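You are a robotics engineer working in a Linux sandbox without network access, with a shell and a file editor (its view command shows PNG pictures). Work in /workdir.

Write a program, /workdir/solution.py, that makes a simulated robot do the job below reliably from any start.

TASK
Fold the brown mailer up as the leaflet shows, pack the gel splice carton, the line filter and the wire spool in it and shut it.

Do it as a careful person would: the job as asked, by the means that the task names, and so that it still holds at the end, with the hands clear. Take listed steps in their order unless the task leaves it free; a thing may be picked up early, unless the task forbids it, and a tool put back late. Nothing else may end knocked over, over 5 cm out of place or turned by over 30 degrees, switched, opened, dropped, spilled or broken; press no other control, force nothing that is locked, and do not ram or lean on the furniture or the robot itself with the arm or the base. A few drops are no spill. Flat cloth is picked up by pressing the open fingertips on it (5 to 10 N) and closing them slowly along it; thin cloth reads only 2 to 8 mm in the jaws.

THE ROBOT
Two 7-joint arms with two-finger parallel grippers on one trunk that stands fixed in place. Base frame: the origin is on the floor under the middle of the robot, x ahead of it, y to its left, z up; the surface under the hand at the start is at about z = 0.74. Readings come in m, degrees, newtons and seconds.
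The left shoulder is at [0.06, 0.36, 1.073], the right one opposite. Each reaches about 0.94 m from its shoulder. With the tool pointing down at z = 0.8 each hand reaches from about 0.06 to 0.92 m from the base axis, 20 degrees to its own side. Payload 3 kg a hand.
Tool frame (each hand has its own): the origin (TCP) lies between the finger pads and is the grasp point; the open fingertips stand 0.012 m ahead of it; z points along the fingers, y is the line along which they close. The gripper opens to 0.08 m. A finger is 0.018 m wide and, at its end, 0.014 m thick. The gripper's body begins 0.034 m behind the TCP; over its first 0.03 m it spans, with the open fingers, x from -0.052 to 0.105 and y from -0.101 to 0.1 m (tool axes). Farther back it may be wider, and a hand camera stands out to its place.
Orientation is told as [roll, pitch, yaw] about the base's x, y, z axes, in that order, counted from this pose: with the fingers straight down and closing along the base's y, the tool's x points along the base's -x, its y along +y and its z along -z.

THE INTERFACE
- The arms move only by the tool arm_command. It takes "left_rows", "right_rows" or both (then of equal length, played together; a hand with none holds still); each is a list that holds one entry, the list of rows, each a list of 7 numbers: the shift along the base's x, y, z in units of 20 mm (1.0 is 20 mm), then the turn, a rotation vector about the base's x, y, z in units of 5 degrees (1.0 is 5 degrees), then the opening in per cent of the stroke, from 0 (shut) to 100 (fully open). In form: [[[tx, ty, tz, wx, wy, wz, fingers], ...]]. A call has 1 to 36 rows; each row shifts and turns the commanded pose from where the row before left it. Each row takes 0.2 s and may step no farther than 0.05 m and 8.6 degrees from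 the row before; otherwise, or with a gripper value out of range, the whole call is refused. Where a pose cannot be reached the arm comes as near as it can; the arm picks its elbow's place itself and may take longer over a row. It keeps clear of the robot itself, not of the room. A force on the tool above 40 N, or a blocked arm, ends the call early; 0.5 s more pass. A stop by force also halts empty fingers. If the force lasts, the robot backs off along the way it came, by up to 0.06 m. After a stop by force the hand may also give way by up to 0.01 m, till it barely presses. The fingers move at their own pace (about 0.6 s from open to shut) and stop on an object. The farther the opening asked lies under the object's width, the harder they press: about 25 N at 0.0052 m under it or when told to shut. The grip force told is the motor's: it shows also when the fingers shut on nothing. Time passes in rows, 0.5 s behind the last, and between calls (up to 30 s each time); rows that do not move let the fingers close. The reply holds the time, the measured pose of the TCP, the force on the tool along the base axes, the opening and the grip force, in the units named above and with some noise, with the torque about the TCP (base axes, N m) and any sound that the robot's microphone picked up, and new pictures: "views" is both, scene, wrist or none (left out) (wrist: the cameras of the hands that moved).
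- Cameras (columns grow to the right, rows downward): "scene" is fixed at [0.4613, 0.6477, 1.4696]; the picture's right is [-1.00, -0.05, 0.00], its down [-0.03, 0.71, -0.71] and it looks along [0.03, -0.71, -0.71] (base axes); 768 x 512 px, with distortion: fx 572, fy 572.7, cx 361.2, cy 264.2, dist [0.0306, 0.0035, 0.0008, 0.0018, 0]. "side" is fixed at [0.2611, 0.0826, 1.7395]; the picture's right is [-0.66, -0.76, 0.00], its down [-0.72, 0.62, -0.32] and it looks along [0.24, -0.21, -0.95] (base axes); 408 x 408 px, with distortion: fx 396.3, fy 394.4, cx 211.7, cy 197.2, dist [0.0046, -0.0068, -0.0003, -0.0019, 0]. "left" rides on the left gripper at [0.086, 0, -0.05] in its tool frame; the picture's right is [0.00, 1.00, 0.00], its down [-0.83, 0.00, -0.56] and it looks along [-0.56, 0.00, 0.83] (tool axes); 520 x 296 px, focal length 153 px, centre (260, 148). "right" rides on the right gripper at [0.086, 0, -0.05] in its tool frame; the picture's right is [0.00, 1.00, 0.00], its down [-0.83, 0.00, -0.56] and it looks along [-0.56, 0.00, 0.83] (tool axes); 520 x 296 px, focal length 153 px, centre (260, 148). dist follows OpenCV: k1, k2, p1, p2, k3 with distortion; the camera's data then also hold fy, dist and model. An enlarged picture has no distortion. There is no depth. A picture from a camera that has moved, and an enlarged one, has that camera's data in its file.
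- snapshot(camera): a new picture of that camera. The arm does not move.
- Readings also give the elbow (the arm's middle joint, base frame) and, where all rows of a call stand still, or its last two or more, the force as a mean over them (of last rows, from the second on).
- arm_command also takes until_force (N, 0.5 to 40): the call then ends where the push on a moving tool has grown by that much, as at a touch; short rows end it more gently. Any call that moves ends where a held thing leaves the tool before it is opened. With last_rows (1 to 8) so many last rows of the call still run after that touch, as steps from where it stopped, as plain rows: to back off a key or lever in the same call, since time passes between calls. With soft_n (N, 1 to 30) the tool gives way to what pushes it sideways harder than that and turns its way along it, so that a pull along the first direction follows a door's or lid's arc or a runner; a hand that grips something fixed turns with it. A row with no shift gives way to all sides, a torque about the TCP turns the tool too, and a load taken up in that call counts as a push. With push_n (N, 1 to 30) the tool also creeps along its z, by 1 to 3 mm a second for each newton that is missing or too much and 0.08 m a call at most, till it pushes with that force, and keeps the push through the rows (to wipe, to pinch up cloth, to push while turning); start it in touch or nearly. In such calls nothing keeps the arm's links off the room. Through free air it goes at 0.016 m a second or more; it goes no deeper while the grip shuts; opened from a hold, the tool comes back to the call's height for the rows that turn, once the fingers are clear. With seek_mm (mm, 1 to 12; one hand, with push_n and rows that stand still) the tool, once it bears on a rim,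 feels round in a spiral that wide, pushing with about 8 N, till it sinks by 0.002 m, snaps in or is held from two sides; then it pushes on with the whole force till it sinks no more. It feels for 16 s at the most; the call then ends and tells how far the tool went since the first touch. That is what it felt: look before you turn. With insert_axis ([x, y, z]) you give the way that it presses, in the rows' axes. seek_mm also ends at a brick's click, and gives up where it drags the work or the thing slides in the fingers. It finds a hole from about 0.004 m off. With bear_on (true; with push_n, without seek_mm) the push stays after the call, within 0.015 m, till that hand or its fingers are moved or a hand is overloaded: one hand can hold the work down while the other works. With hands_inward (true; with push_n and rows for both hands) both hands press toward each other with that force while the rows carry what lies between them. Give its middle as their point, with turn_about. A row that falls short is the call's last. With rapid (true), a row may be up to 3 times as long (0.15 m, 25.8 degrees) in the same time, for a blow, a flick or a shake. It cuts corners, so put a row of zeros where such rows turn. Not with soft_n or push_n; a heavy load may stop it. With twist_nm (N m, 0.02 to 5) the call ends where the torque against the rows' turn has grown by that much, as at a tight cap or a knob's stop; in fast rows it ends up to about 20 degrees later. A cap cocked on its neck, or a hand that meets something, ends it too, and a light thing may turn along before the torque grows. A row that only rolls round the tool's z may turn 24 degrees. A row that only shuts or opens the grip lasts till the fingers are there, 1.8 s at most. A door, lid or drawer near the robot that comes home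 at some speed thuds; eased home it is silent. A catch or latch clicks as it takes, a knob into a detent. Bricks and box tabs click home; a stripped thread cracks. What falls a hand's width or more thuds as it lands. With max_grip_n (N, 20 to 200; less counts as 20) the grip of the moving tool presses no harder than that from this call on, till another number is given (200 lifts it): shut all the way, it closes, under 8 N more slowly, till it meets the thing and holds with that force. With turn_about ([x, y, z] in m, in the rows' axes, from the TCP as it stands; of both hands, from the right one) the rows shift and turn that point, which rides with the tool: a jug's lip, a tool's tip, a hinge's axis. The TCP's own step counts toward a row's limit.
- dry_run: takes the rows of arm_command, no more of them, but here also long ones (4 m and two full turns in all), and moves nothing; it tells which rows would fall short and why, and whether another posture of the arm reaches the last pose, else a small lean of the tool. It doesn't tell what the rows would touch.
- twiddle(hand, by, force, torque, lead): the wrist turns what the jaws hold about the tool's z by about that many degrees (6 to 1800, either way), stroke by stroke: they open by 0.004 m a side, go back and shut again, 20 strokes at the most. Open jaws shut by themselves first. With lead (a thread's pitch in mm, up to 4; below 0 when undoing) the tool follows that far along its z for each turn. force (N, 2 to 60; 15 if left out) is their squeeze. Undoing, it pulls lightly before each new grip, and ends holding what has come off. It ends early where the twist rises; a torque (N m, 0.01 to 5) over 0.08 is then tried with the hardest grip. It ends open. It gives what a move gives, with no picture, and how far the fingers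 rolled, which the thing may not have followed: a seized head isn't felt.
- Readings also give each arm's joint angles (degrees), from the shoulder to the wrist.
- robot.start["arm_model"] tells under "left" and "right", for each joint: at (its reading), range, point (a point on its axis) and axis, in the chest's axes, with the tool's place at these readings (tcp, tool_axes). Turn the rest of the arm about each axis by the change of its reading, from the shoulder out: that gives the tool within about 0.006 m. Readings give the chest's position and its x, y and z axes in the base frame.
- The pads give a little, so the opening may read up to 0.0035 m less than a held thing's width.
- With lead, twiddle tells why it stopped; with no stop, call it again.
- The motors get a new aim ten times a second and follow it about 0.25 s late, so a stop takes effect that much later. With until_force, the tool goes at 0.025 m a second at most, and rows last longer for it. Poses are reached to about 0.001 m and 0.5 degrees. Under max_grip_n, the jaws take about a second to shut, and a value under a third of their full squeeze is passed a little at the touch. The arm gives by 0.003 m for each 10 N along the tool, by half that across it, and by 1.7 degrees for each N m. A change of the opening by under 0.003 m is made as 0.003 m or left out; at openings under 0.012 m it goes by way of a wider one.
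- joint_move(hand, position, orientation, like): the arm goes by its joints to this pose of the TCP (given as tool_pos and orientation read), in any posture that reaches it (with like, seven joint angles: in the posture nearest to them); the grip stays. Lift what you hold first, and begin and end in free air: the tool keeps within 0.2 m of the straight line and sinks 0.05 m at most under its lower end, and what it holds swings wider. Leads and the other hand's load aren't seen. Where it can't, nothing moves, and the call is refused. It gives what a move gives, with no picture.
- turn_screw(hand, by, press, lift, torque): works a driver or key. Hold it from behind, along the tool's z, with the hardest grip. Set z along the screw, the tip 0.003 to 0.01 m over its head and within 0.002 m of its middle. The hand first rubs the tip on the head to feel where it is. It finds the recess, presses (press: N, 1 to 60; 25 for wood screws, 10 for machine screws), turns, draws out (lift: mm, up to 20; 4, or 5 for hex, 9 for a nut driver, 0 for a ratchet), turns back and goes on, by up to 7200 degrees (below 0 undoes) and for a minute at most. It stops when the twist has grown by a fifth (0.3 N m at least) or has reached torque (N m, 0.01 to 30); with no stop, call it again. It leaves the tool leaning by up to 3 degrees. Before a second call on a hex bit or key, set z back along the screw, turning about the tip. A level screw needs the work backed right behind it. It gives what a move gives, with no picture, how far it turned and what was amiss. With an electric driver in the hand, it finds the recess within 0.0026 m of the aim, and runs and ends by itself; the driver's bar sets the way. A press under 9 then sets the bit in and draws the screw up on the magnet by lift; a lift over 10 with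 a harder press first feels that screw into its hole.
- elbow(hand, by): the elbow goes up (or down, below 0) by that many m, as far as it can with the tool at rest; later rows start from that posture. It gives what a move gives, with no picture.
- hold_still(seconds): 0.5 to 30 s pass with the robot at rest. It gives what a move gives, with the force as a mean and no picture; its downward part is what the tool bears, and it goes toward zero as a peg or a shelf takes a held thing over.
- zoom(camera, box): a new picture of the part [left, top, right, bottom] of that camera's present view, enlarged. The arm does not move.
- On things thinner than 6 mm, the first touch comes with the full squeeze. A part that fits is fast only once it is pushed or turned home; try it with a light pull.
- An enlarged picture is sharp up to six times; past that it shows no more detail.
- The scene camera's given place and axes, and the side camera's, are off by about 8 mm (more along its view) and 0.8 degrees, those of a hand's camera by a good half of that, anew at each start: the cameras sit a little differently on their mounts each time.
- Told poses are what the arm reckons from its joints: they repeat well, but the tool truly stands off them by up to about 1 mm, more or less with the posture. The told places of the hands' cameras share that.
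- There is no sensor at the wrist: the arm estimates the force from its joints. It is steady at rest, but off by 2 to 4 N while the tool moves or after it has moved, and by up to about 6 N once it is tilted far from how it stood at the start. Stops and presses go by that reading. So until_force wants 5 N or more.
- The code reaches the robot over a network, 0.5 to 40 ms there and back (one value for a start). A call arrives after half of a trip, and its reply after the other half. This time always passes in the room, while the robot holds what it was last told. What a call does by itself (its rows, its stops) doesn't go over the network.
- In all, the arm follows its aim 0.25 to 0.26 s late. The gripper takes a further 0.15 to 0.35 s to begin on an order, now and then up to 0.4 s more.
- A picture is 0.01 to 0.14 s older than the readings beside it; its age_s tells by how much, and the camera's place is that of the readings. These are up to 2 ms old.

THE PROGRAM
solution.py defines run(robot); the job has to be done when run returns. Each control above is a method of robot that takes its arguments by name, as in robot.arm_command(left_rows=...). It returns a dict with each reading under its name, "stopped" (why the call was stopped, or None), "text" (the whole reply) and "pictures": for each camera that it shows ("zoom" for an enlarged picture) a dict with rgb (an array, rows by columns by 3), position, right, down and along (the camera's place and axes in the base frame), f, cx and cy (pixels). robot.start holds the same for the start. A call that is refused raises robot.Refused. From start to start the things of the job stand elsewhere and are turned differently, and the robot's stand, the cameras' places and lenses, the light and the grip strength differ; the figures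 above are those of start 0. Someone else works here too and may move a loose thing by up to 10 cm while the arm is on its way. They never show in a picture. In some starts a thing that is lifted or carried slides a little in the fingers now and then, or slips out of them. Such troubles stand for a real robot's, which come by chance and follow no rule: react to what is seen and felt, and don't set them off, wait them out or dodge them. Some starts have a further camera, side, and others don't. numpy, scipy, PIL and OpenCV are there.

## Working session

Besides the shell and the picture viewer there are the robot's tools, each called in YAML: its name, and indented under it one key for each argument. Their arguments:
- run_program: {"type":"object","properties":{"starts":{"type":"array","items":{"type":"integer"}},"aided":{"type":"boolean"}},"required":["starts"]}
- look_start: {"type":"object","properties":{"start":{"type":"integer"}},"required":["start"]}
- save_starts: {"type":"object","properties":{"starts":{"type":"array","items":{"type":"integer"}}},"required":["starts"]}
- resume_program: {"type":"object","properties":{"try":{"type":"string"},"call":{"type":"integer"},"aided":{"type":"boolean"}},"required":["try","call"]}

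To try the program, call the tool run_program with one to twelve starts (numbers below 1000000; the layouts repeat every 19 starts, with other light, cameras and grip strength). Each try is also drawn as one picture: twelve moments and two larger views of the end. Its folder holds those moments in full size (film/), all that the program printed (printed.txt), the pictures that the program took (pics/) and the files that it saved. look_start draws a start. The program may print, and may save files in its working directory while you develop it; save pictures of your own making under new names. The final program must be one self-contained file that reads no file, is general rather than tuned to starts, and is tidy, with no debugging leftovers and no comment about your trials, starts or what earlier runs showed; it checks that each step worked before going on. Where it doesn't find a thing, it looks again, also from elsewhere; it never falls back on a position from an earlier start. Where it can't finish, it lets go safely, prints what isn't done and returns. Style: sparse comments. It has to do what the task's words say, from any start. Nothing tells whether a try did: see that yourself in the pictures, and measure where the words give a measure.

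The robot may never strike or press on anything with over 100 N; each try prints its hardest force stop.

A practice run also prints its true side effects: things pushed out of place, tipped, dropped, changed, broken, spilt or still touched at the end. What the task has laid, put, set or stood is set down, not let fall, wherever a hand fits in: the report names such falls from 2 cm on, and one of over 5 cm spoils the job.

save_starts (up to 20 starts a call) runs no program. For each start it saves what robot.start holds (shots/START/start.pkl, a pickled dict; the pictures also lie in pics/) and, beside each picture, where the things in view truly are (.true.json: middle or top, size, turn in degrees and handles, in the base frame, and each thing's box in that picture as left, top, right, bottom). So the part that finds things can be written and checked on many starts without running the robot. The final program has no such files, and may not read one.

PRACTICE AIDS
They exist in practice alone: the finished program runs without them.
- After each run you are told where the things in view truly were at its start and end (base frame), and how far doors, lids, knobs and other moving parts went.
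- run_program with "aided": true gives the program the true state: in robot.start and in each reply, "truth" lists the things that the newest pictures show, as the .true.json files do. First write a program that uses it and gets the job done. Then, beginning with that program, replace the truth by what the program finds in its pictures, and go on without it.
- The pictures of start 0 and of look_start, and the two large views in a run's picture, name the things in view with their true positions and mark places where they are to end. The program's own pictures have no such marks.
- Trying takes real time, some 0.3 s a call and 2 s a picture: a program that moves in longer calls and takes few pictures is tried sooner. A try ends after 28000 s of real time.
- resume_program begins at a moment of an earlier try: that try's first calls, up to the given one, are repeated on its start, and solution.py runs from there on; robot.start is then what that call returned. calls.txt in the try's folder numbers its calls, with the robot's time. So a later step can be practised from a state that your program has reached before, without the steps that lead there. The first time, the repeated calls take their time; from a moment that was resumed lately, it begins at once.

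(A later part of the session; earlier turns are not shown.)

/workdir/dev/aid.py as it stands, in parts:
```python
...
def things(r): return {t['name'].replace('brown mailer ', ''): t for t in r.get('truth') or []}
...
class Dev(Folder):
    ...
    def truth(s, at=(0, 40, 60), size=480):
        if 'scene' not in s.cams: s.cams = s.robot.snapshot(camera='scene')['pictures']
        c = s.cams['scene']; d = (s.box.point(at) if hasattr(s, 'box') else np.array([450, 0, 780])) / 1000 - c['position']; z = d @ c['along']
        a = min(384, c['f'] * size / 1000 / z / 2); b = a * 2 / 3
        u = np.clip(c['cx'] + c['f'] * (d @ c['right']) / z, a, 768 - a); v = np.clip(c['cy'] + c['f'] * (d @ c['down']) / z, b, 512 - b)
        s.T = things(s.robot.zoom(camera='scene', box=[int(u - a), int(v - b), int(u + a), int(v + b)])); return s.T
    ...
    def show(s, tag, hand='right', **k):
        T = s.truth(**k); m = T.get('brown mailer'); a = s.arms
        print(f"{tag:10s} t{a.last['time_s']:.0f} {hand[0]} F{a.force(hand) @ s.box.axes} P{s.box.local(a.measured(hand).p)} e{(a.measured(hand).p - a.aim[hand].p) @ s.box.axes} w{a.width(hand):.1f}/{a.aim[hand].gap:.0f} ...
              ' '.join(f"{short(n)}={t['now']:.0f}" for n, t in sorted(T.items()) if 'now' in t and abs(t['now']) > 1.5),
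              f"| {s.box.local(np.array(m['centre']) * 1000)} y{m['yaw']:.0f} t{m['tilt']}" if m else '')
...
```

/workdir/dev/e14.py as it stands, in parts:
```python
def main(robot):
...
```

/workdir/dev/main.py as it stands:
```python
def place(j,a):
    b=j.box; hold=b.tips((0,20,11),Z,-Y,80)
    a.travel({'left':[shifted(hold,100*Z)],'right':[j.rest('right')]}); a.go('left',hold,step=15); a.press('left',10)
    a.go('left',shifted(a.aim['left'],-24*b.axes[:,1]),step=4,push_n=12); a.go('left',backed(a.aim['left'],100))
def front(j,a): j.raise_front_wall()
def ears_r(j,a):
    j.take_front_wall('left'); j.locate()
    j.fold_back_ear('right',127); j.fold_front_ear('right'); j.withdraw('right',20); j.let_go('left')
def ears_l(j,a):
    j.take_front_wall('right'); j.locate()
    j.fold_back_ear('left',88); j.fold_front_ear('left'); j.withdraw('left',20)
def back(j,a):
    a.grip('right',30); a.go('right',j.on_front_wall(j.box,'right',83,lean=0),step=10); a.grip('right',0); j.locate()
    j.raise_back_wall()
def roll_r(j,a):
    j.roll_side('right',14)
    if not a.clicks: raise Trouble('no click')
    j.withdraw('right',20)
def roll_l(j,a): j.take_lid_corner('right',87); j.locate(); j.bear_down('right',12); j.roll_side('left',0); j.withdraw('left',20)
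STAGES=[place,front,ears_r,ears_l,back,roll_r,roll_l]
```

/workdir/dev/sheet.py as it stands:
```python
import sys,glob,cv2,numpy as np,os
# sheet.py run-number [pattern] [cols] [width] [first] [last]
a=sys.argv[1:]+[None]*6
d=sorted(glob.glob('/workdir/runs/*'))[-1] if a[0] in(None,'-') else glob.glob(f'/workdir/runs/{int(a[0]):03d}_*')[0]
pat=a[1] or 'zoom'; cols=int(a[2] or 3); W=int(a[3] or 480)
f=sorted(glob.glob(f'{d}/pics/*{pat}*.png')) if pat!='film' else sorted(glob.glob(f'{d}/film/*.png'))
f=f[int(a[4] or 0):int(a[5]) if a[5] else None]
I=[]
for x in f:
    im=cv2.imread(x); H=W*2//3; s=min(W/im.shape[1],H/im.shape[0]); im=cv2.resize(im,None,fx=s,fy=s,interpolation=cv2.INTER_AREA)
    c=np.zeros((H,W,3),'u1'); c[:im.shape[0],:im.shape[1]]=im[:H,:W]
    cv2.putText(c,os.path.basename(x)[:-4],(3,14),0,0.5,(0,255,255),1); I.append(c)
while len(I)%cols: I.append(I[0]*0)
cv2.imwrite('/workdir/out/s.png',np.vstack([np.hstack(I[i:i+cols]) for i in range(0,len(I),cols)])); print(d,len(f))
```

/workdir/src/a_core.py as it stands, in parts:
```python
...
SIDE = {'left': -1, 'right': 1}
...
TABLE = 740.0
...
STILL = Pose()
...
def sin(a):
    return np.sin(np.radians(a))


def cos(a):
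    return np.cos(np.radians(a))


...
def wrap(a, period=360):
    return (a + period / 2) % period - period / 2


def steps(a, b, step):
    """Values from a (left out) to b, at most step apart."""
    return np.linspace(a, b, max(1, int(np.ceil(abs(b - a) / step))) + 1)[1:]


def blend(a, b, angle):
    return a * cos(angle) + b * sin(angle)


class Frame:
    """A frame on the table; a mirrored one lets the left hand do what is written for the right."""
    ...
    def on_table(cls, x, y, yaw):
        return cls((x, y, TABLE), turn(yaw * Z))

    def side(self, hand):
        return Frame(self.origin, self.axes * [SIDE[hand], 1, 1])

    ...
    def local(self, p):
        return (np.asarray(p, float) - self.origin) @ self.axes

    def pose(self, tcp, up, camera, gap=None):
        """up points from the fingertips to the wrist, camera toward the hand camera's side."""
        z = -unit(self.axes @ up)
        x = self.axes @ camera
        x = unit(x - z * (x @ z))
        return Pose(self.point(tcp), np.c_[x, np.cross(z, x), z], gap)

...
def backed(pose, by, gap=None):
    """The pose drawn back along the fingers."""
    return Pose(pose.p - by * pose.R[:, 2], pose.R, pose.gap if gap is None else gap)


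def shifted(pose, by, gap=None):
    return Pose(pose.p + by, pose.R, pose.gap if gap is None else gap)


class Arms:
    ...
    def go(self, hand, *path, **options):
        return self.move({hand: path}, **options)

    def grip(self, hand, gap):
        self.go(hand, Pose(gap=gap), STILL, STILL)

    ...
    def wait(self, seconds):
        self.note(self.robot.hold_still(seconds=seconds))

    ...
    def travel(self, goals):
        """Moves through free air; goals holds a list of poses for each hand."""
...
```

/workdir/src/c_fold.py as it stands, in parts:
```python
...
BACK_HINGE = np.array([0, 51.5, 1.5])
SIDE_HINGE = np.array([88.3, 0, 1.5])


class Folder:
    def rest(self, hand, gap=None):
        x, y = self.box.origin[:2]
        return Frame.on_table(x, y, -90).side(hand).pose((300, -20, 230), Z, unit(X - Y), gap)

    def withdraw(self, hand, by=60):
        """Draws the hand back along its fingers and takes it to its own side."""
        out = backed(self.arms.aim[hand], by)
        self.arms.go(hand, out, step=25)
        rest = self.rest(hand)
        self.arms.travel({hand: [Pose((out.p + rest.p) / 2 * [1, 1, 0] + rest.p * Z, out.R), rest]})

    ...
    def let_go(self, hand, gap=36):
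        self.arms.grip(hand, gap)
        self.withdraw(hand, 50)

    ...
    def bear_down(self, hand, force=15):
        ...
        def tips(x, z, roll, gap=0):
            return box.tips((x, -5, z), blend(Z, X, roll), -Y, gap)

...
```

```bash
cd /workdir; head -14 runs/040_start4/printed.txt | cut -c1-200; dev/marks 40; ls runs/040_start4/film; python3 dev/sheet.py 40 zoom 3 520 -3
```

```text
down       t187 r F[ 2.3 -1.4  0.1] P[262.5  -5.5  25.1] e[ 0.4 -0.5 -0.2] w0.0/0 g30 c0 BW=81 LBE=89 LFE=92 LOW=6 lid=5 RLW=10 ROW=16 | [-1.1 -0.9 11. ] y-88 t6
under      t190 r F[ 1.8 -1.9 -2.8] P[230.8  -4.5  49. ] e[-0.1  0.5  0. ] w0.0/0 g30 c0 BW=81 LBE=89 lid=5 RBE=89 RFE=94 RIW=2 RLW=10 ROW=21 RWT=2 | [-1.1 -0.9  2. ] y-88 t0
(90, 228)  t205 r F[0.5 0.2 1.5] P[73.8 -5.  47.2] e[0.1 0.  0.4] w37.2/39 g0 c0 BW=80 FW=86 lid=4 RBE=91 RFE=94 RIW=59 RLW=10 ROW=89 RWT=81 | [-2.2 -3.9  1. ] y-88 t0
(90, 242)  t209 r F[-1.7 -0.4  1. ] P[75.8 -5.3 52.6] e[ 0.2 -0.3 -0.1] w37.6/38 g1 c0 BW=80 FW=86 lid=4 RBE=89 RFE=91 RIW=73 RLW=10 ROW=89 RWT=80 | [-0.2 -3.   2. ] y-87 t0
(90, 256)  t210 r F[-1.5  0.4  1.9] P[81.2 -5.1 50.7] e[ 0.1 -0.1 -0.7] w27.7/28 g1 c0 BW=80 FW=86 lid=4 RBE=89 RFE=90 RIW=86 RLW=10 ROW=89 RWT=79 | [ 0.8 -3.   2. ] y-87 t1
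(90, 270)  t211 r F[-3.6  0.7  1.9] P[84.7 -5.2 51.7] e[-0.7 -0.2 -0.1] w19.8/19 g6 c0 BW=80 FW=86 lid=4 RBE=89 RFE=89 RIW=100 RLW=10 ROW=89 RWT=73 | [ 3.8 -3.2  3. ] y-87 t1
(90, 270)  t213 r F[-1.4 -1.3  1.3] P[84.6 -5.  51.1] e[-0.8 -0.   0.7] w15.2/15 g0 c0 BW=80 FW=85 lid=5 RBE=89 RFE=90 RIW=110 RLW=10 ROW=90 RWT=64 | [ 1.8 -3.1  3. ] y-87 t1
squeezed   t215 r F[ 2.1 -1.9 -0.8] P[84.9 -4.9 50.6] e[0.4 0.1 0.6] w9.2/10 g3 c0 BW=80 FW=85 lid=5 RBE=90 RFE=90 RIW=115 RLW=10 ROW=90 RWT=65 | [-0.2 -3.   2. ] y-87 t1
upright    t217 l F[-1.   3.9  1.7] P[-73.9  55.1 159.7] e[-2.  -0.   0.6] w2.6/0 g39 c0 BW=87 FW=85 RBE=90 RFE=90 RIW=115 RLW=10 ROW=90 RWT=65 | [ 0.8 -4.   2. ] y-86 t0
pushed     t220 r F[ 6.1 -5.9 25.3] P[83.4 -4.2 35.4] e[ 0.9 -0.9  7.6] w12.3/10 g0 c1 BW=88 FW=88 lid=-2 RBE=90 RFE=90 RIW=88 RLW=6 ROW=90 RWT=92 | [-0.3 -5.   1. ] y-86 t0
free       t229 r F[ 0.6 -1.6 -0.8] P[ 86.6  -6.6 109.4] e[ 2.1 -1.6 -2.6] w31.9/32 g0 c1 BW=88 FW=88 LFE=92 RBE=89 RFE=89 RIW=86 RLW=7 ROW=90 RWT=93 | [-1.2 -3.9  1. ] y-86 t0
## roll_r t 233.9 [-58.9, -55.4, 68.0, 154.1, 55.6, 68.1, -77.5] [82.6, -65.1, -70.9, 152.7, -62.2, 76.3, 11.1]
lid held   t240 r F[ 2.4 -2.9 -1.3] P[ 71.9  63.2 156.9] e[-0.1  0.5 -0.1] w2.6/0 g39 c1 BW=88 FW=88 RBE=89 RFE=89 RIW=86 RLW=5 ROW=90 RWT=93 | [ 1.  -0.1  3. ] y-86 t1
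pressed    t243 r F[ 1.6 -1.1 12.1] P[ 71.1  64.7 156.7] e[0.1 1.9 4.4] w2.6/0 g39 c1 BW=88 FW=88 RBE=89 RFE=89 RIW=86 RLW=5 ROW=90 RWT=93 | [0. 0. 3.] y-86 t2
040_start4 [('roll_r', ['159']), ('roll_l', ['211'])]
00_181s.png
01_182s.png
02_193s.png
03_204s.png
04_215s.png
05_227s.png
06_227s.png
07_239s.png
08_253s.png
09_267s.png
10_282s.png
11_293s.png
/workdir/runs/040_start4 3
```

View /workdir/out/s.png

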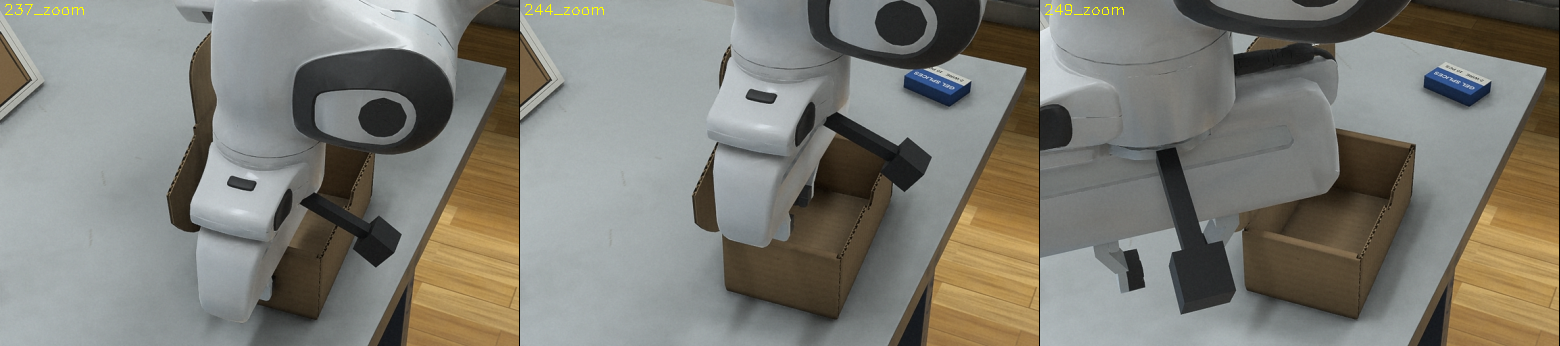

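```bash
cd /workdir; ls out; ls runs/001*/pics runs/002*/pics | head -40; cat shots/4/pics/000_scene.true.json | python3 -c "
import json,sys
d=json.load(sys.stdin)
for t in (d if isinstance(d,list) else d['things']): print({k:v for k,v in t.items() if k!='box'})" | cut -c1-330 | head -24
```

```text
a.png
b.png
ortho.pkl
s.png
runs/002_start1/pics:
000_left.json
000_left.png
000_right.json
000_right.png
000_scene.json
000_scene.png
000_side.json
000_side.png
001_zoom.json
001_zoom.png
002_left.json
002_left.png
002_right.json
002_right.png
002_scene.json
002_scene.png
003_zoom.json
003_zoom.png
004_zoom.json
004_zoom.png
{'name': 'brown mailer', 'centre': [0.464, 0.012, 0.741], 'size': [0.176, 0.103, 0.003], 'yaw': -88.0, 'tilt': 0, 'foot_top_z': [0.74, 0.743]}
{'name': 'gel splice carton', 'centre': [0.421, -0.313, 0.748], 'size': [0.066, 0.044, 0.017], 'yaw': -17.0, 'tilt': 0, 'foot_top_z': [0.74, 0.757]}
{'name': 'brown mailer inside', 'top': [0.468, 0.012, 0.743], 'size': [0.132, 0.076], 'yaw': -88.0}
{'name': 'line filter', 'centre': [0.62, -0.296, 0.749], 'size': [0.056, 0.036, 0.018], 'yaw': -141.0, 'tilt': 0, 'foot_top_z': [0.74, 0.758]}
{'name': 'wire spool', 'centre': [0.692, 0.205, 0.748], 'size': [0.05, 0.05, 0.017], 'yaw': -13.0, 'tilt': 0, 'foot_top_z': [0.74, 0.757]}
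{'name': 'brown mailer left lid wing', 'centre': [0.629, 0.118, 0.741], 'handles': [[0.637, 0.144, 0.741]], 'moves': 'turns', 'axis': [1.0, 0.03, 0.0], 'pivot': [0.628, 0.094, 0.741], 'now': 0.0, 'shut_open': [90.0, 0.0]}
{'name': 'brown mailer left back ear', 'centre': [0.544, 0.122, 0.741], 'handles': [[0.54, 0.139, 0.741]], 'moves': 'turns', 'axis': [1.0, 0.03, 0.0], 'pivot': [0.547, 0.099, 0.741], 'now': 0.0, 'shut_open': [90.0, 0.0]}
{'name': 'brown mailer right inner wall', 'centre': [0.469, -0.183, 0.741], 'handles': [[0.47, -0.208, 0.741]], 'moves': 'turns', 'axis': [-1.0, -0.03, 0.0], 'pivot': [0.469, -0.15, 0.741], 'now': -0.0, 'shut_open': [90.0, 0.0]}
{'name': 'brown mailer left inner wall', 'centre': [0.458, 0.207, 0.741], 'handles': [[0.457, 0.232, 0.741]], 'moves': 'turns', 'axis': [1.0, 0.03, 0.0], 'pivot': [0.459, 0.174, 0.741], 'now': -0.0, 'shut_open': [90.0, 0.0]}
{'name': 'brown mailer left wall top', 'centre': [0.459, 0.171, 0.741], 'moves': 'turns', 'axis': [1.0, 0.03, 0.0], 'pivot': [0.459, 0.167, 0.741], 'now': -0.0, 'shut_open': [90.0, 0.0]}
{'name': 'brown mailer lid', 'centre': [0.632, 0.017, 0.741], 'moves': 'turns', 'axis': [0.03, -1.0, 0.0], 'pivot': [0.582, 0.015, 0.741], 'now': -0.0, 'shut_open': [90.0, 0.0]}
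{'name': 'leaflet', 'centre': [0.918, 0.078, 0.873], 'size': [0.42, 0.193, 0.265], 'yaw': -87.0, 'tilt': 0, 'foot_top_z': [0.74, 1.005]}
{'name': 'brown mailer left outer wall', 'centre': [0.46, 0.134, 0.741], 'moves': 'turns', 'axis': [1.0, 0.03, 0.0], 'pivot': [0.461, 0.1, 0.741], 'now': -0.0, 'shut_open': [90.0, 0.0]}
{'name': 'brown mailer tuck flap', 'centre': [0.712, 0.019, 0.741], 'handles': [[0.734, 0.02, 0.741]], 'moves': 'turns', 'axis': [0.03, -1.0, 0.0], 'pivot': [0.682, 0.018, 0.741], 'now': -0.0, 'shut_open': [90.0, 0.0]}
{'name': 'brown mailer right wall top', 'centre': [0.468, -0.147, 0.741], 'moves': 'turns', 'axis': [-1.0, -0.03, 0.0], 'pivot': [0.468, -0.143, 0.741], 'now': -0.0, 'shut_open': [90.0, 0.0]}
{'name': 'splice tray', 'centre': [0.685, 0.475, 0.745], 'size': [0.14, 0.054, 0.01], 'yaw': -1.0, 'tilt': 0, 'foot_top_z': [0.74, 0.75]}ls: cannot access 'runs/001*/pics': No such file or directory
```

View /workdir/runs/002_start1/pics/003_zoom.png

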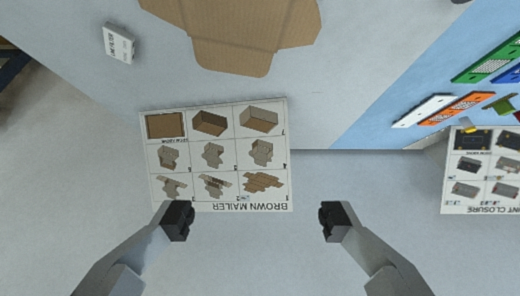

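View /workdir/runs/002_start1/pics/001_zoom.png

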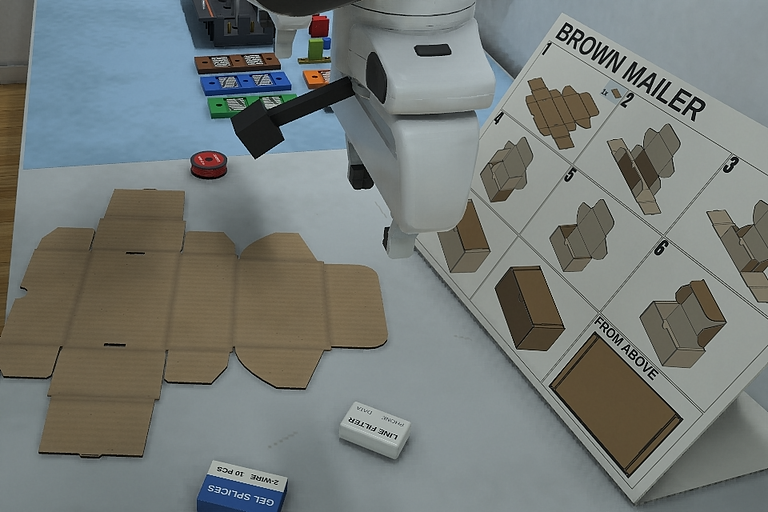

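```bash
cd /workdir; cat >> src/c_fold.py <<'E'

    def pack_item(self, hand, item, x, floor):
        arms, box = self.arms, self.box
        self.pick(hand, item)
        above = box.tips((x, -8, 110), Z, -Y)
        lifted = shifted(arms.aim[hand], 110 * Z)
        arms.go(hand, shifted(arms.aim[hand], 20 * Z), lifted, step=20)
        arms.travel({hand: [shifted(above, -25 * box.axes[:, 1] + 30 * Z), above]})
        arms.go(hand, box.tips((x, -8, 40), Z, -Y), step=20)
        arms.go(hand, box.tips((x, -8, max(26, floor + 7)), Z, -Y), step=5, until_force=8)
        self.show('lowered', hand)
        arms.grip(hand, item.width + 7)
        arms.go(hand, shifted(above, -12 * box.axes[:, 1] + 20 * Z), step=20)
        self.show('packed', hand)

    def pick(self, hand, item):
        arms = self.arms
        grasp = Frame.on_table(*item.at, wrap(item.yaw, 180)).tips((0, 0, 6), Z, -X, min(80, item.width + 26))
        arms.travel({hand: [shifted(grasp, 110 * Z)]})
        arms.go(hand, shifted(grasp, 20 * Z), step=25)
        arms.go(hand, grasp, step=8)
        arms.grip(hand, item.width - 6)
        self.show('picked', hand)

    def on_tuck(self, hand, lid=0, tuck=0, gap=None):
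        along = blend(Z, -Y, lid + tuck)
        at = LID_HINGE + 99.6 * blend(Z, -Y, lid) + 42 * along + 60 * X
        return self.box.side(hand).pose(at, blend(along, X, 65), X, gap)

    def take_tuck(self, hand):
        grasp = self.on_tuck(hand, -1, 0, 50)
        self.arms.travel({hand: [shifted(backed(grasp, 50), 40 * Z), backed(grasp, 50)]})
        self.arms.go(hand, grasp, step=15)
        self.arms.grip(hand, 0)
        self.show('tuck held', hand)

    def fold_wing(self, hand):
        arms, lean = self.arms, 72

        def front_pad(x, ahead, gap=44):
            return self.box.side(hand).tips(LID_HINGE + [x, gap / 2 - ahead, 55], blend(Z, X, lean), X, gap)

        arms.travel({hand: [shifted(front_pad(170, -30), 60 * Z), front_pad(170, -30)]})
        arms.go(hand, front_pad(122, -28), step=20)
        self.show('behind', hand)
        arms.go(hand, *[front_pad(80 + 44 * cos(a), 44 * sin(a) - 12) for a in steps(0, 90, 10)], step=10)
        self.show('90', hand)
        arms.go(hand, front_pad(64, 30, 38), front_pad(52, 26, 30), step=8)
        self.show('in', hand)
        arms.go(hand, front_pad(50, 18, 21), STILL, front_pad(50, 11, 13), STILL, STILL)
        arms.wait(5)
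        self.show('over', hand)
        return [front_pad(52, 26, 34), STILL, front_pad(80, 32, 44), front_pad(130, 32, 44)]

    def fold_tuck(self, hand):
        self.arms.go(hand, *[self.on_tuck(hand, 0, t) for t in steps(0, 88, 6)])
        self.arms.wait(3)
        self.show('tuck over', hand)
        self.arms.go(hand, *[self.on_tuck(hand, 0, t) for t in steps(88, 55, 6)])

    def steady(self, hand):
        at = self.box.side(hand).tips((91, -5, 76), blend(Z, X, 30), X, 60)
        self.arms.travel({hand: [shifted(at, 50 * Z + 30 * SIDE[hand] * self.box.axes[:, 0])]})
        self.arms.go(hand, at, step=15)
        self.arms.go(hand, shifted(at, -14 * Z), step=1.5, until_force=6)
        self.bear_down(hand, 14)

    def shut_lid(self, hand):
        arms, box = self.arms, self.box.side(hand)

        def on_tuck(lid, tuck, lean, clear=0, gap=70):
            touch = (LID_HINGE + 99.6 * blend(Z, -Y, lid) + 42 * blend(Z, -Y, lid + tuck)
                     + (1.5 + clear) * blend(Y, Z, lid + tuck))
            return box.tips(touch + gap / 2 * blend(Y, -Z, lean) + 10 * X, blend(Z, Y, lean), X, gap)

        def on_lid(lid, lean, clear=0, gap=50):
            touch = LID_HINGE + 70 * blend(Z, -Y, lid) + (1.5 + clear) * blend(Y, Z, lid)
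            return box.tips(touch - gap / 2 * blend(Y, -Z, lean) + 10 * X, blend(Z, Y, lean), X, gap)

        arms.travel({hand: [shifted(on_tuck(0, 45, 40, 25), 40 * Z), on_tuck(0, 45, 40, 25)]})
        self.show('ready', hand)
        for state in ((0, 50, 40), (10, 54, 33), (20, 57, 24), (32, 61, 12), (42, 68, 0), (45, 80, -10), (45, 95, -17), (46, 112, -22),
                      (52, 115, -22), (57, 113, -22)):
            arms.go(hand, on_tuck(*state), step=8, swing=5)
            self.show(str(state), hand)
        arms.go(hand, on_tuck(58, 112, -12, 0, 46), STILL, STILL, step=8, swing=5)
        self.show('astride', hand)
        for state in ((62, 0), (70, 10), (80, 15), (87, 15)):
            arms.go(hand, on_lid(*state), step=6, swing=4)
            self.show(str(state), hand)
E
python3 - <<'E'
p='/workdir/src/c_fold.py'; s=open(p).read()
s=s.replace("SIDE_HINGE = np.array([88.3, 0, 1.5])\n","SIDE_HINGE = np.array([88.3, 0, 1.5])\nLID_HINGE = np.array([0, 53.0, 68.4])\nItem = namedtuple('Item', 'at yaw width height')\n")
open(p,'w').write(s)
p='/workdir/dev/main.py'; s=open(p).read()
s=s.replace("STAGES=[place,front,ears_r,ears_l,back,roll_r,roll_l]","""def pack(j,a):
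    for name,x,floor in (('gel splice carton',22,3),('line filter',-26,3),('wire spool',22,20)):
        t=things(j.robot.snapshot(camera='scene')).get(name) or things(j.robot.snapshot(camera='left')).get(name) or things(j.robot.snapshot(camera='right'))[name]
        it=Item(np.array(t['centre'][:2])*1000,t['yaw'] if name!='wire spool' else 0,t['size'][1]*1000,t['size'][2]*1000)
        h='left' if it.at[1]>0 else 'right'
        if j.__dict__.get('lasthand',h)!=h: a.travel({j.lasthand:[j.rest(j.lasthand)]})
        j.pack_item(h,it,x,floor); j.lasthand=h
    a.travel({h:[j.rest(h)]})
    print({n:(j.box.local(np.array(t['centre'])*1000),t['yaw'],t['tilt']) for n,t in j.truth().items() if n in('gel splice carton','line filter','wire spool')})
def wing_r(j,a):
    j.take_tuck('left'); j.bear_down('left',8); out=j.fold_wing('right'); a.go('right',*out,step=12); j.show('free','right'); j.withdraw('right',20); j.let_go('left',50)
def wing_l(j,a):
    j.take_tuck('right'); j.bear_down('right',8); out=j.fold_wing('left'); j.fold_tuck('right'); a.go('left',*out,step=12); j.show('free','left'); j.withdraw('left',20); j.let_go('right',50); j.show('end')
def shut(j,a):
    j.steady('right'); j.shut_lid('left')
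    a.go('left',shifted(a.aim['left'],-12*Z),step=1.5,until_force=8); j.show('touch','left'); j.bear_down('left',12); a.wait(10); a.go('left',backed(a.aim['left'],80),step=10); j.show('free','left'); j.withdraw('left',10); j.withdraw('right',40); a.wait(20); j.show('end')
STAGES=[place,front,ears_r,ears_l,back,roll_r,roll_l,pack,wing_r,wing_l,shut]""")
open(p,'w').write(s)
E
dev/mk pack shut
```

```text
(no output)
```

resume_program:
  try: "040_start4"
  call: 211
  aided: true

```text
start 4: the program ran to its end; ended at 353 s after 50 calls; force stops 0; side effects: post splices on the floor; post filter on the floor; mailer flap is still touched; picture: runs/041_start4/film.png
truly, at the start (base frame, m): brown mailer middle [0.464, 0.012, 0.741], turned -88.0 degrees; gel splice carton middle [0.421, -0.313, 0.748], turned -17.0 degrees; brown mailer inside top [0.468, 0.012, 0.743], turned -88.0 degrees; line filter middle [0.62, -0.296, 0.749], turned -141.0 degrees; wire spool middle [0.692, 0.205, 0.748], turned -13.0 degrees; brown mailer left lid wing middle [0.629, 0.118, 0.741], turned to 0.0 degrees (shut 90.0, open 0.0); brown mailer left back ear middle [0.544, 0.122, 0.741], turned to 0.0 degrees (shut 90.0, open 0.0); brown mailer right inner wall middle [0.469, -0.183, 0.741], turned to -0.0 degrees (shut 90.0, open 0.0); brown mailer left inner wall middle [0.458, 0.207, 0.741], turned to -0.0 degrees (shut 90.0, open 0.0); brown mailer left wall top middle [0.459, 0.171, 0.741], turned to -0.0 degrees (shut 90.0, open 0.0); brown mailer lid middle [0.632, 0.017, 0.741], turned to -0.0 degrees (shut 90.0, open 0.0); leaflet middle [0.918, 0.078, 0.873], turned -87.0 degrees; brown mailer left outer wall middle [0.46, 0.134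, 0.741], turned to -0.0 degrees (shut 90.0, open 0.0); brown mailer tuck flap middle [0.712, 0.019, 0.741], turned to -0.0 degrees (shut 90.0, open 0.0); brown mailer right wall top middle [0.468, -0.147, 0.741], turned to -0.0 degrees (shut 90.0, open 0.0); splice tray middle [0.685, 0.475, 0.745], turned -1.0 degrees
truly, at the end (base frame, m): brown mailer middle [0.319, 0.037, 0.791], turned -73.0 degrees; gel splice carton middle [0.275, -0.115, 0.008], turned 168.0 degrees; brown mailer inside top [0.316, 0.037, 0.794], turned -73.0 degrees; line filter middle [0.301, -0.021, 0.009], turned -25.0 degrees; wire spool middle [0.437, -0.019, 0.748], turned -8.0 degrees; brown mailer left back ear middle [0.254, 0.107, 0.793], turned to 89.5 degrees (shut 90.0, open 0.0); brown mailer back wall middle [0.269, 0.026, 0.825], turned to 90.3 degrees (shut 90.0, open 0.0); brown mailer left outer wall middle [0.263, 0.11, 0.766], turned to 89.6 degrees (shut 90.0, open 0.0); brown mailer left inner wall middle [0.265, 0.103, 0.767], turned to 85.9 degrees (shut 90.0, open 0.0); brown mailer left front ear middle [0.277, 0.107, 0.741], turned to 89.5 degrees (shut 90.0, open 0.0); brown mailer right back ear middle [0.305, -0.054, 0.816], turned to 89.5 degrees (shut 90.0, open 0.0); brown mailer left lid wing middle [0.167, 0.095, 0.779], turned to -0.6 degrees (shut 90.0, open 0.0); brown mailer front wall middle [0.311, 0.026, 0.731], turned to 89.9 degrees (shut 90.0, open 0.0); brown mailer right outer wall middle [0.316, -0.057, 0.79], turned to 89.6 degrees (shut 90.0, open 0.0); brown mailer right inner wall middle [0.313, -0.051, 0.788], turned to 86.8 degrees (shut 90.0, open 0.0); brown mailer lid middle [0.197, -0.001, 0.792], turned to 0.4 degrees (shut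 90.0, open 0.0)
truly, parts that move: brown mailer left lid wing turns from 90 (shut) to 0 (open) degrees: 0 at the start, -1.1 to 0.4 on the way, -0.6 at the end; brown mailer left back ear turns from 90 (shut) to 0 (open) degrees: 0 at the start, 0 to 90.4 on the way, 89.5 at the end; brown mailer right inner wall turns from 90 (shut) to 0 (open) degrees: -0 at the start, -0 to 118.8 on the way, 86.8 at the end; brown mailer left inner wall turns from 90 (shut) to 0 (open) degrees: -0 at the start, -0 to 99.8 on the way, 85.9 at the end; brown mailer left wall top turns from 90 (shut) to 0 (open) degrees: -0 at the start, -0 to 99.3 on the way, 93.4 at the end; brown mailer lid turns from 90 (shut) to 0 (open) degrees: -0 at the start, -3.6 to 5.2 on the way, 0.4 at the end; brown mailer left outer wall turns from 90 (shut) to 0 (open) degrees: -0 at the start, -0 to 90.4 on the way, 89.6 at the end; brown mailer tuck flap turns from 90 (shut) to 0 (open) degrees: -0 at the start, -0 to -0 on the way, -0 at the end
picked     t301 r F[ 0.2 -1.3  0.5] P[315.9 -51.6  18.4] e[ 1.1 -1.   0.4] w42.7/38 g23 c0 LBE=89 LFE=89 LOW=90 LWT=94 RBE=89 RFE=89 RIW=86 RLW=7 ROW=90 RWT=93 | [0. 0. 1.] y-85 t0
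lowered    t308 r F[ 1.3 -1.8  0.8] P[22.4 -8.  38.4] e[0.4 0.  0.4] w42.7/38 g22 c0 BW=89 FW=89 LFE=89 LIW=86 LOW=90 RBE=89 RFE=89 RIW=86 ROW=90 RWT=93 | [0. 0. 1.] y-85 t0
packed     t311 r F[ 0.  -0.7  0.5] P[ 23.7 -19.9 141.9] e[ 1.7  0.1 -0.1] w50.6/51 g0 c0 BW=89 FW=89 LWT=94 RBE=89 RFE=89 RIW=86 RLW=7 ROW=90 RWT=93 | [0. 0. 1.] y-85 t0
picked     t317 r F[ 1.  -1.3  0.5] P[316.2 149.4  17.8] e[ 1.   0.3 -0.2] w35.4/30 g30 c0 LBE=90 LIW=86 LOW=90 LWT=94 RBE=89 RFE=90 RIW=86 RLW=7 ROW=90 RWT=93 | [19.9  9.3  1. ] y-78 t0
lowered    t324 r F[ 1.7 -1.7 -0.1] P[-25.2  -7.7  38.2] e[0.8 0.3 0.2] w35.4/30 g31 c0 BW=90 FW=89 LFE=90 LIW=86 LOW=90 RBE=90 RFE=89 RIW=87 ROW=90 RWT=93 | [-50.   -9.7   1. ] y-71 t0
packed     t328 r F[-0.3 -0.5 -0.6] P[-24.1 -19.6 141.2] e[ 1.9  0.4 -0.8] w43.3/43 g0 c0 BW=90 FW=89 LWT=94 RBE=90 RFE=89 RIW=87 ROW=90 RWT=93 | [-50.   -9.7   1. ] y-71 t0
picked     t338 l F[1.5 0.6 0.8] P[-177.9  264.1   17.6] e[-0.2 -0.4 -0.4] w48.4/44 g23 c0 BW=90 LBE=90 LIW=86 LOW=90 LWT=94 RBE=90 RLW=10 | [-50.   -9.7   1. ] y-71 t0
lowered    t344 l F[ 0.9 -1.  -1.1] P[22.1 -8.6 39.2] e[ 0.1 -0.6  0.2] w48.4/44 g23 c0 BW=90 FW=90 LFE=90 LIW=86 LOW=90 RBE=90 RFE=90 RIW=87 RLW=10 ROW=90 RWT=93 | [ -42.3 -116.8   53. ] y-73 t113
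packed     t347 l F[ 0.3 -0.4  0.6] P[ 22.4 -20.6 142.5] e[ 0.4 -0.6  0.5] w57.4/57 g0 c0 BW=90 FW=90 LBE=90 LIW=86 LOW=90 RBE=90 RFE=90 RIW=87 RLW=10 ROW=90 RWT=93 | [ -42.4 -117.8   53. ] y-73 t113
{'gel splice carton': (array([ 104.8, -178.8, -732. ]), 168.0, 0), 'line filter': (array([  13.4, -144.7, -731. ]), -25.0, 180), 'wire spool': (array([23.3, -9.1,  8. ]), -8.0, 0)}
## pack t 350.6 [-34.2, -31.0, 45.4, 157.4, 29.0, 49.3, -57.9] [83.6, -68.2, -71.4, 152.5, -63.9, 79.2, 12.0]
TROUBLE a pose is out of reach: left hand out of reach, approached as far as the arm can: row 8 (row 8: joint 4 at its end (1 is at the shoulder); short by 0.01 m and 4.0 degrees) ['stages:551', 'wing_r:582', 'take_tuck:459', 'travel:208']
```

```bash
cd /workdir; python3 - <<'E'
import pickle,numpy as np
np.set_printoptions(precision=3,suppress=True)
s=pickle.load(open('shots/4/start.pkl','rb'))
print([k for k in s])
for h in('left','right'):
    m=s['arm_model'][h]
    print(h,{k:v for k,v in m.items() if k!='joints'})
    for j in m['joints']: print(j)
for i in range(19):
    s=pickle.load(open(f'shots/{i}/start.pkl','rb')); print(i,s['chest position'],s['arm_model']['left']['joints'][0]['point'],s['left_tool_pos'],s['right_tool_pos'],list(s['pictures']))
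E
```

```text
['stopped', 'text', 'time_s', 'left_tool_pos', 'left_orientation', 'left_contact_force', 'left_ft_torque', 'left_width', 'left_grasp_force', 'left_joint angles', 'left_elbow', 'right_tool_pos', 'right_orientation', 'right_contact_force', 'right_ft_torque', 'right_width', 'right_grasp_force', 'right_joint angles', 'right_elbow', 'chest position', 'chest axes', 'pictures', 'arm_model']
left {'at': [7.04, 12.11, 5.13, 107.91, -1.22, 60.11, 12.71], 'range': [[-164.0, 164.0], [-99.0, 99.0], [-164.0, 164.0], [6.0, 174.0], [-164.0, 164.0], [-33.0, 179.0], [-209.0, 119.0]], 'point': [[0.06, 0.36, 0.0], [0.06, 0.36, 0.0], [0.1258, 0.3519, 0.309], [0.2046, 0.3347, 0.2917], [0.5698, 0.2544, 0.1714], [0.5698, 0.2544, 0.1714], [0.6555, 0.2351, 0.0643]], 'axis': [[0.0, 0.0, -1.0], [0.1225, 0.9925, 0.0], [-0.2082, 0.0257, -0.9777], [0.2088, 0.9778, -0.0188], [-0.8452, 0.1901, 0.4995], [0.2193, 0.9757, -0.0003], [0.0014, 0.0, 1.0]], 'slides': [False, False, False, False, False, False, False], 'tcp': [0.6553, 0.2351, -0.0357], 'tool_axes': [[-1.0, -0.0007, 0.0014], [-0.0007, 1.0, 0.0], [-0.0014, 0.0, -1.0]]}Traceback (most recent call last):
  File "<stdin>", line 8, in <module>
KeyError: 'joints'
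```

```bash
cd /workdir; cat > dev/layouts.py <<'E'
import json,glob,numpy as np,pickle
def layout(i):
    T={}
    for f in glob.glob(f'/workdir/shots/{i}/pics/*.true.json'):
        d=json.load(open(f))
        for t in (d if isinstance(d,list) else d['things']): T[t['name']]=t
    return T
if __name__=='__main__':
  for i in range(19):
    T=layout(i); m=T.get('brown mailer'); s=pickle.load(open(f'/workdir/shots/{i}/start.pkl','rb'))
    o=f"{i:2d} {'S' if 'side' in s['pictures'] else ' '} M {np.round(np.array(m['centre'][:2])*1000)} {m['yaw']:5.0f}"
    for n in('gel splice carton','line filter','wire spool','leaflet'):
        t=T.get(n); o+=f" {n.split()[-1][:4]} "+(f"{t['centre'][0]*1000:4.0f},{t['centre'][1]*1000:4.0f},{t['yaw']:4.0f}" if t else '      -       ')
    print(o,[f"{n[:12]}@{t['centre'][0]*1000:.0f},{t['centre'][1]*1000:.0f}" for n,t in T.items() if not n.startswith('brown') and n not in('gel splice carton','line filter','wire spool','leaflet') and 'centre' in t and t['centre'][1]<0.45][:3])
E
python3 dev/layouts.py
```

```text
 0 S M [452.  21.]  -118 cart  517,-306, -95 filt  484,-231, 176 spoo  643, 288, 145 leaf       -        []
 1 S M [363.  25.]  -101 cart  444,-267, 155 filt  573,-212, 142 spoo  490, 294, -80 leaf       -        []
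 2 S M [677.  -7.]    77 cart  495,-335,-173 filt  489,-259,  50 spoo  593, 190,  37 leaf       -        []
 3 S M [496. -47.]   129 cart  542,-302, -42 filt  393,-323, 117 spoo  645, 257,-103 leaf       -        []
 4 S M [464.  12.]   -88 cart  421,-313, -17 filt  620,-296,-141 spoo  692, 205, -13 leaf  918,  78, -87 []
 5 S M [467.  -9.]   -51 cart  449,-290,-176 filt  585,-267, -26 spoo  791, 243,  53 leaf       -        []
 6 S M [552.  57.]   109 cart  379,-243,-127 filt  649,-231,  94 spoo  682, 260, -74 leaf       -        []
 7 S M [491. 126.]   -83 cart  481,-224,   7 filt  631, -98,  33 spoo  671, 369,-129 leaf       -        []
 8 S M [446.  49.]   -92 cart  581,-149,-104 filt  361,-244,  73 spoo  724, 237,-102 leaf       -        []
 9 S M [379. -17.]   -76 cart  587,-202, 178 filt  429,-332,-144 spoo  601, 184, -34 leaf  821, -32, -87 []
10 S M [421.  92.]   -62 cart  367,-145,  25 filt  559,-144,  36 spoo  703, 313,   7 leaf       -        []
11 S M [ 380. -103.]   -72 cart  611,-259, -18 filt  416,-400, -45 spoo  492, 223, 154 leaf       -        []
12 S M [554.  42.]   148 cart  696,-290,  11 filt  555,-294,  88 spoo  606, 260, -86 leaf       -        []
13 S M [418.  14.]  -123 cart  407,-345,  72 filt  496,-265,  28 spoo  519, 321, 153 leaf  804, -35, -82 []
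14 S M [374.  -9.]  -117 cart  594,-246,-158 filt  365,-260,  -3 spoo  487, 262, -69 leaf  789,  82, -85 []
15 S M [395.  77.]  -111 cart  376,-209,-162 filt  497,-186, 131 spoo  569, 371,  -2 leaf       -        []
16 S M [371. 151.]   -97 cart  404,-166, 101 filt  595, -56, 125 spoo  582, 331,-114 leaf       -        []
17 S M [420.   2.]   -65 cart  418,-287, -90 filt  346,-206, -74 spoo  622, 276,  34 leaf       -        []
18 S M [384. 106.]   -97 cart  369,-262,-102 filt  594,-185,  12 spoo  503, 354, 136 leaf       -        []
```

```bash
cd /workdir; python3 - <<'E'
p='/workdir/src/c_fold.py'; s=open(p).read()
a=s.index("    def pack_item"); b=s.index("    def pick(")
s=s[:a]+'''    def pack_item(self, hand, item, x, floor):
        arms, box = self.arms, self.box
        aside = SIDE[hand] * 280
        level = max(-20, box.local([*item.at, TABLE])[1])
        arms.travel({hand: [box.tips((aside, level, 120), Z, -Y)]})
        self.pick(hand, item)
        arms.go(hand, shifted(arms.aim[hand], 20 * Z), shifted(arms.aim[hand], 40 * Z), step=20)
        way = [box.tips(p, Z, -Y) for p in ((aside, level, 46), (aside, -20, 46), (aside * 0.8, -20, 95), (x, -20, 95))]
        arms.travel({hand: way})
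        arms.go(hand, box.tips((x, -8, 90), Z, -Y), box.tips((x, -8, 40), Z, -Y), step=20)
        arms.go(hand, box.tips((x, -8, max(26, floor + 7)), Z, -Y), step=5, until_force=8)
        self.show('lowered', hand)
        arms.grip(hand, item.width + 7)
        arms.go(hand, box.tips((x, -8, 60), Z, -Y), box.tips((x, -20, 95), Z, -Y), step=20)
        arms.travel({hand: [box.tips((aside, -20, 120), Z, -Y)]})
        self.show('packed', hand)

'''+s[b:]
open(p,'w').write(s)
E
dev/mk pack shut
```

```text
(no output)
```

resume_program:
  try: "040_start4"
  call: 211
  aided: true

```text
start 4: the program ran to its end; ended at 474 s after 146 calls; force stops 1, the hardest at 40 N; side effects: mailer lid is still touched; mailer right dust is still touched; mailer flap is still touched; picture: runs/042_start4/film.png
truly, at the start (base frame, m): brown mailer middle [0.464, 0.012, 0.741], turned -88.0 degrees; gel splice carton middle [0.421, -0.313, 0.748], turned -17.0 degrees; brown mailer inside top [0.468, 0.012, 0.743], turned -88.0 degrees; line filter middle [0.62, -0.296, 0.749], turned -141.0 degrees; wire spool middle [0.692, 0.205, 0.748], turned -13.0 degrees; brown mailer left lid wing middle [0.629, 0.118, 0.741], turned to 0.0 degrees (shut 90.0, open 0.0); brown mailer left back ear middle [0.544, 0.122, 0.741], turned to 0.0 degrees (shut 90.0, open 0.0); brown mailer right inner wall middle [0.469, -0.183, 0.741], turned to -0.0 degrees (shut 90.0, open 0.0); brown mailer left inner wall middle [0.458, 0.207, 0.741], turned to -0.0 degrees (shut 90.0, open 0.0); brown mailer left wall top middle [0.459, 0.171, 0.741], turned to -0.0 degrees (shut 90.0, open 0.0); brown mailer lid middle [0.632, 0.017, 0.741], turned to -0.0 degrees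 (shut 90.0, open 0.0); leaflet middle [0.918, 0.078, 0.873], turned -87.0 degrees; brown mailer left outer wall middle [0.46, 0.134, 0.741], turned to -0.0 degrees (shut 90.0, open 0.0); brown mailer tuck flap middle [0.712, 0.019, 0.741], turned to -0.0 degrees (shut 90.0, open 0.0); brown mailer right wall top middle [0.468, -0.147, 0.741], turned to -0.0 degrees (shut 90.0, open 0.0); splice tray middle [0.685, 0.475, 0.745], turned -1.0 degrees
truly, at the end (base frame, m): brown mailer middle [0.434, 0.006, 0.742], turned -83.0 degrees; gel splice carton middle [0.428, -0.019, 0.752], turned 8.0 degrees; brown mailer inside top [0.438, 0.006, 0.743], turned -83.0 degrees; line filter middle [0.422, 0.03, 0.752], turned -173.0 degrees; wire spool middle [0.43, -0.018, 0.769], turned -5.0 degrees; brown mailer right wall top middle [0.444, -0.079, 0.809], turned to 92.3 degrees (shut 90.0, open 0.0); brown mailer lid middle [0.465, 0.009, 0.855], turned to 21.8 degrees (shut 90.0, open 0.0); brown mailer tuck flap middle [0.418, 0.004, 0.892], turned to 83.1 degrees (shut 90.0, open 0.0); brown mailer right lid wing middle [0.452, -0.068, 0.845], turned to 95.2 degrees (shut 90.0, open 0.0); brown mailer right outer wall middle [0.444, -0.082, 0.775], turned to 89.6 degrees (shut 90.0, open 0.0); brown mailer right inner wall middle [0.443, -0.075, 0.776], turned to 87.1 degrees (shut 90.0, open 0.0); brown mailer right front ear middle [0.415, -0.082, 0.774], turned to 89.5 degrees (shut 90.0, open 0.0); brown mailer left lid wing middle [0.435, 0.079, 0.845], turned to 98.4 degrees (shut 90.0, open 0.0); brown mailer left wall top middle [0.424, 0.09, 0.808], turned to 93.1 degrees (shut 90.0, open 0.0); brown mailer back wall middle [0.485, 0.011, 0.775], turned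 to 90.9 degrees (shut 90.0, open 0.0); brown mailer front wall middle [0.383, 0.0, 0.775], turned to 89.6 degrees (shut 90.0, open 0.0)
truly, parts that move: brown mailer left lid wing turns from 90 (shut) to 0 (open) degrees: 0 at the start, -0.6 to 165 on the way, 98.4 at the end; brown mailer left back ear turns from 90 (shut) to 0 (open) degrees: 0 at the start, 0 to 0 on the way, 0 at the end; brown mailer right inner wall turns from 90 (shut) to 0 (open) degrees: -0 at the start, -0 to 87.1 on the way, 87.1 at the end; brown mailer left inner wall turns from 90 (shut) to 0 (open) degrees: -0 at the start, -0 to 85.8 on the way, 85.8 at the end; brown mailer left wall top turns from 90 (shut) to 0 (open) degrees: -0 at the start, -0 to 93.7 on the way, 93.1 at the end; brown mailer lid turns from 90 (shut) to 0 (open) degrees: -0 at the start, -2.4 to 34.2 on the way, 21.8 at the end; brown mailer left outer wall turns from 90 (shut) to 0 (open) degrees: -0 at the start, -0 to 89.6 on the way, 89.6 at the end; brown mailer tuck flap turns from 90 (shut) to 0 (open) degrees: -0 at the start, -0 to 88.1 on the way, 83.1 at the end
d=3 RFE=90 RIW=87 RLW=94 ROW=90 RWT=93 TF=47 | [0.1 1.  1. ] y-84 t0
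ready      t460 l F[0.7 0.3 0. ] P[ -9.4  77.1 202.5] e[ 0.6  0.5 -0.6] w70.4/70 g0 c0 BW=89 FW=90 LLW=99 RBE=89 RFE=89 RIW=87 RLW=96 ROW=90 RWT=92 TF=47 | [0.1 1.  2. ] y-84 t0
(0, 50, 40) t462 l F[2.2 0.  1.4] P[-10.2  56.8 182.6] e[-0.2  0.5 -0.2] w70.4/70 g0 c0 BW=90 FW=90 LLW=99 RBE=90 RFE=90 RIW=87 RLW=96 ROW=90 RWT=92 TF=48 | [0.1 1.  1. ] y-84 t0
(10, 54, 33) t463 l F[1.7 0.9 1.3] P[-10.   35.4 176.8] e[ 0.   0.9 -0.4] w70.4/70 g0 c0 BW=91 FW=90 LLW=99 lid=8 RBE=90 RFE=90 RIW=87 RLW=98 ROW=90 RWT=92 TF=56 | [0.1 1.  2. ] y-84 t0
(20, 57, 24) t464 l F[1.3 0.5 2. ] P[-10.3  16.2 169.5] e[-0.3  1.  -0.1] w70.4/70 g0 c0 BW=91 FW=90 LLW=99 lid=15 RBE=90 RFE=90 RIW=87 RLW=102 ROW=90 RWT=92 TF=65 | [0.1 1.  1. ] y-84 t0
(32, 61, 12) t465 l F[1.7 0.2 1.9] P[ -9.7  -4.4 156.7] e[0.3 0.7 0.1] w70.4/70 g0 c0 FW=90 LLW=99 LWT=93 lid=20 RBE=90 RFE=90 RIW=87 RLW=108 ROW=90 RWT=92 TF=79 | [0.1 1.  1. ] y-84 t0
(42, 68, 0) t467 l F[0.6 4.7 8.1] P[-10.2 -15.5 143.1] e[-0.2  3.2  1.6] w71.5/70 g7 c0 FW=90 LLW=99 LWT=93 lid=25 RBE=90 RFE=90 RIW=87 RLW=121 ROW=90 RWT=92 TF=84 | [0.1 1.  1. ] y-84 t0
(45, 80, -10) t468 l F[-2.   4.2  8.3] P[-10.3 -17.5 136.7] e[-0.3  2.8  2.8] w70.2/70 g3 c0 FW=90 LLW=99 LWT=93 lid=26 RBE=90 RFE=90 RIW=87 RLW=121 ROW=90 RWT=92 TF=58 | [0. 0. 1.] y-84 t0
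(45, 95, -17) t469 l F[-0.8  1.   1.8] P[-10.5 -16.8 134. ] e[-0.1  0.1  0.5] w69.5/70 g1 c0 FW=90 LLW=99 LWT=93 lid=25 RBE=90 RFE=90 RIW=87 RLW=106 ROW=90 RWT=92 TF=64 | [-1.1 -0.9  2. ] y-84 t0
(46, 112, -22) t470 l F[-0.7 -1.6  0.3] P[ -9.9  -7.3 124.5] e[0.1 0.5 1.1] w69.5/70 g0 c0 FW=90 LLW=98 LWT=93 lid=21 RBE=90 RFE=90 RIW=87 RLW=97 ROW=90 RWT=92 TF=83 | [-2.   0.2  2. ] y-83 t0
(52, 115, -22) t471 l F[-1.7 -1.9  8.5] P[ -9.6  -8.  116.5] e[0.4 0.4 3.1] w69.7/70 g1 c0 FW=90 LLW=98 LWT=93 lid=23 RBE=90 RFE=90 RIW=87 RLW=96 ROW=90 RWT=92 TF=88 | [-2.   0.2  1. ] y-83 t0
(57, 113, -22) t472 l F[-1.7 -3.7 19.7] P[ -9.4 -10.7 114.2] e[0.6 0.6 8.4] w70.8/70 g5 c0 FW=90 LLW=98 LWT=93 lid=26 RBE=90 RFE=90 RIW=87 RLW=97 ROW=90 RWT=92 TF=87 | [-2.   0.2  2. ] y-83 t0
astride    t473 l F[-3.9  6.5 33.7] P[ -9.2 -14.2 113.2] e[ 0.8  6.1 16.6] w65.1/46 g38 c0 BW=91 FW=90 LLW=98 LWT=93 lid=34 RFE=90 RIW=87 RLW=96 ROW=90 RWT=92 TF=73 | [-2.   0.2  1. ] y-84 t0
TROUBLE a hand ran into something: stopped in row 3 (left hand): the force on the tool passed its limit at 40 N (th ['stages:554', 'shut:589', 'shut_lid:519', 'go:169']
```

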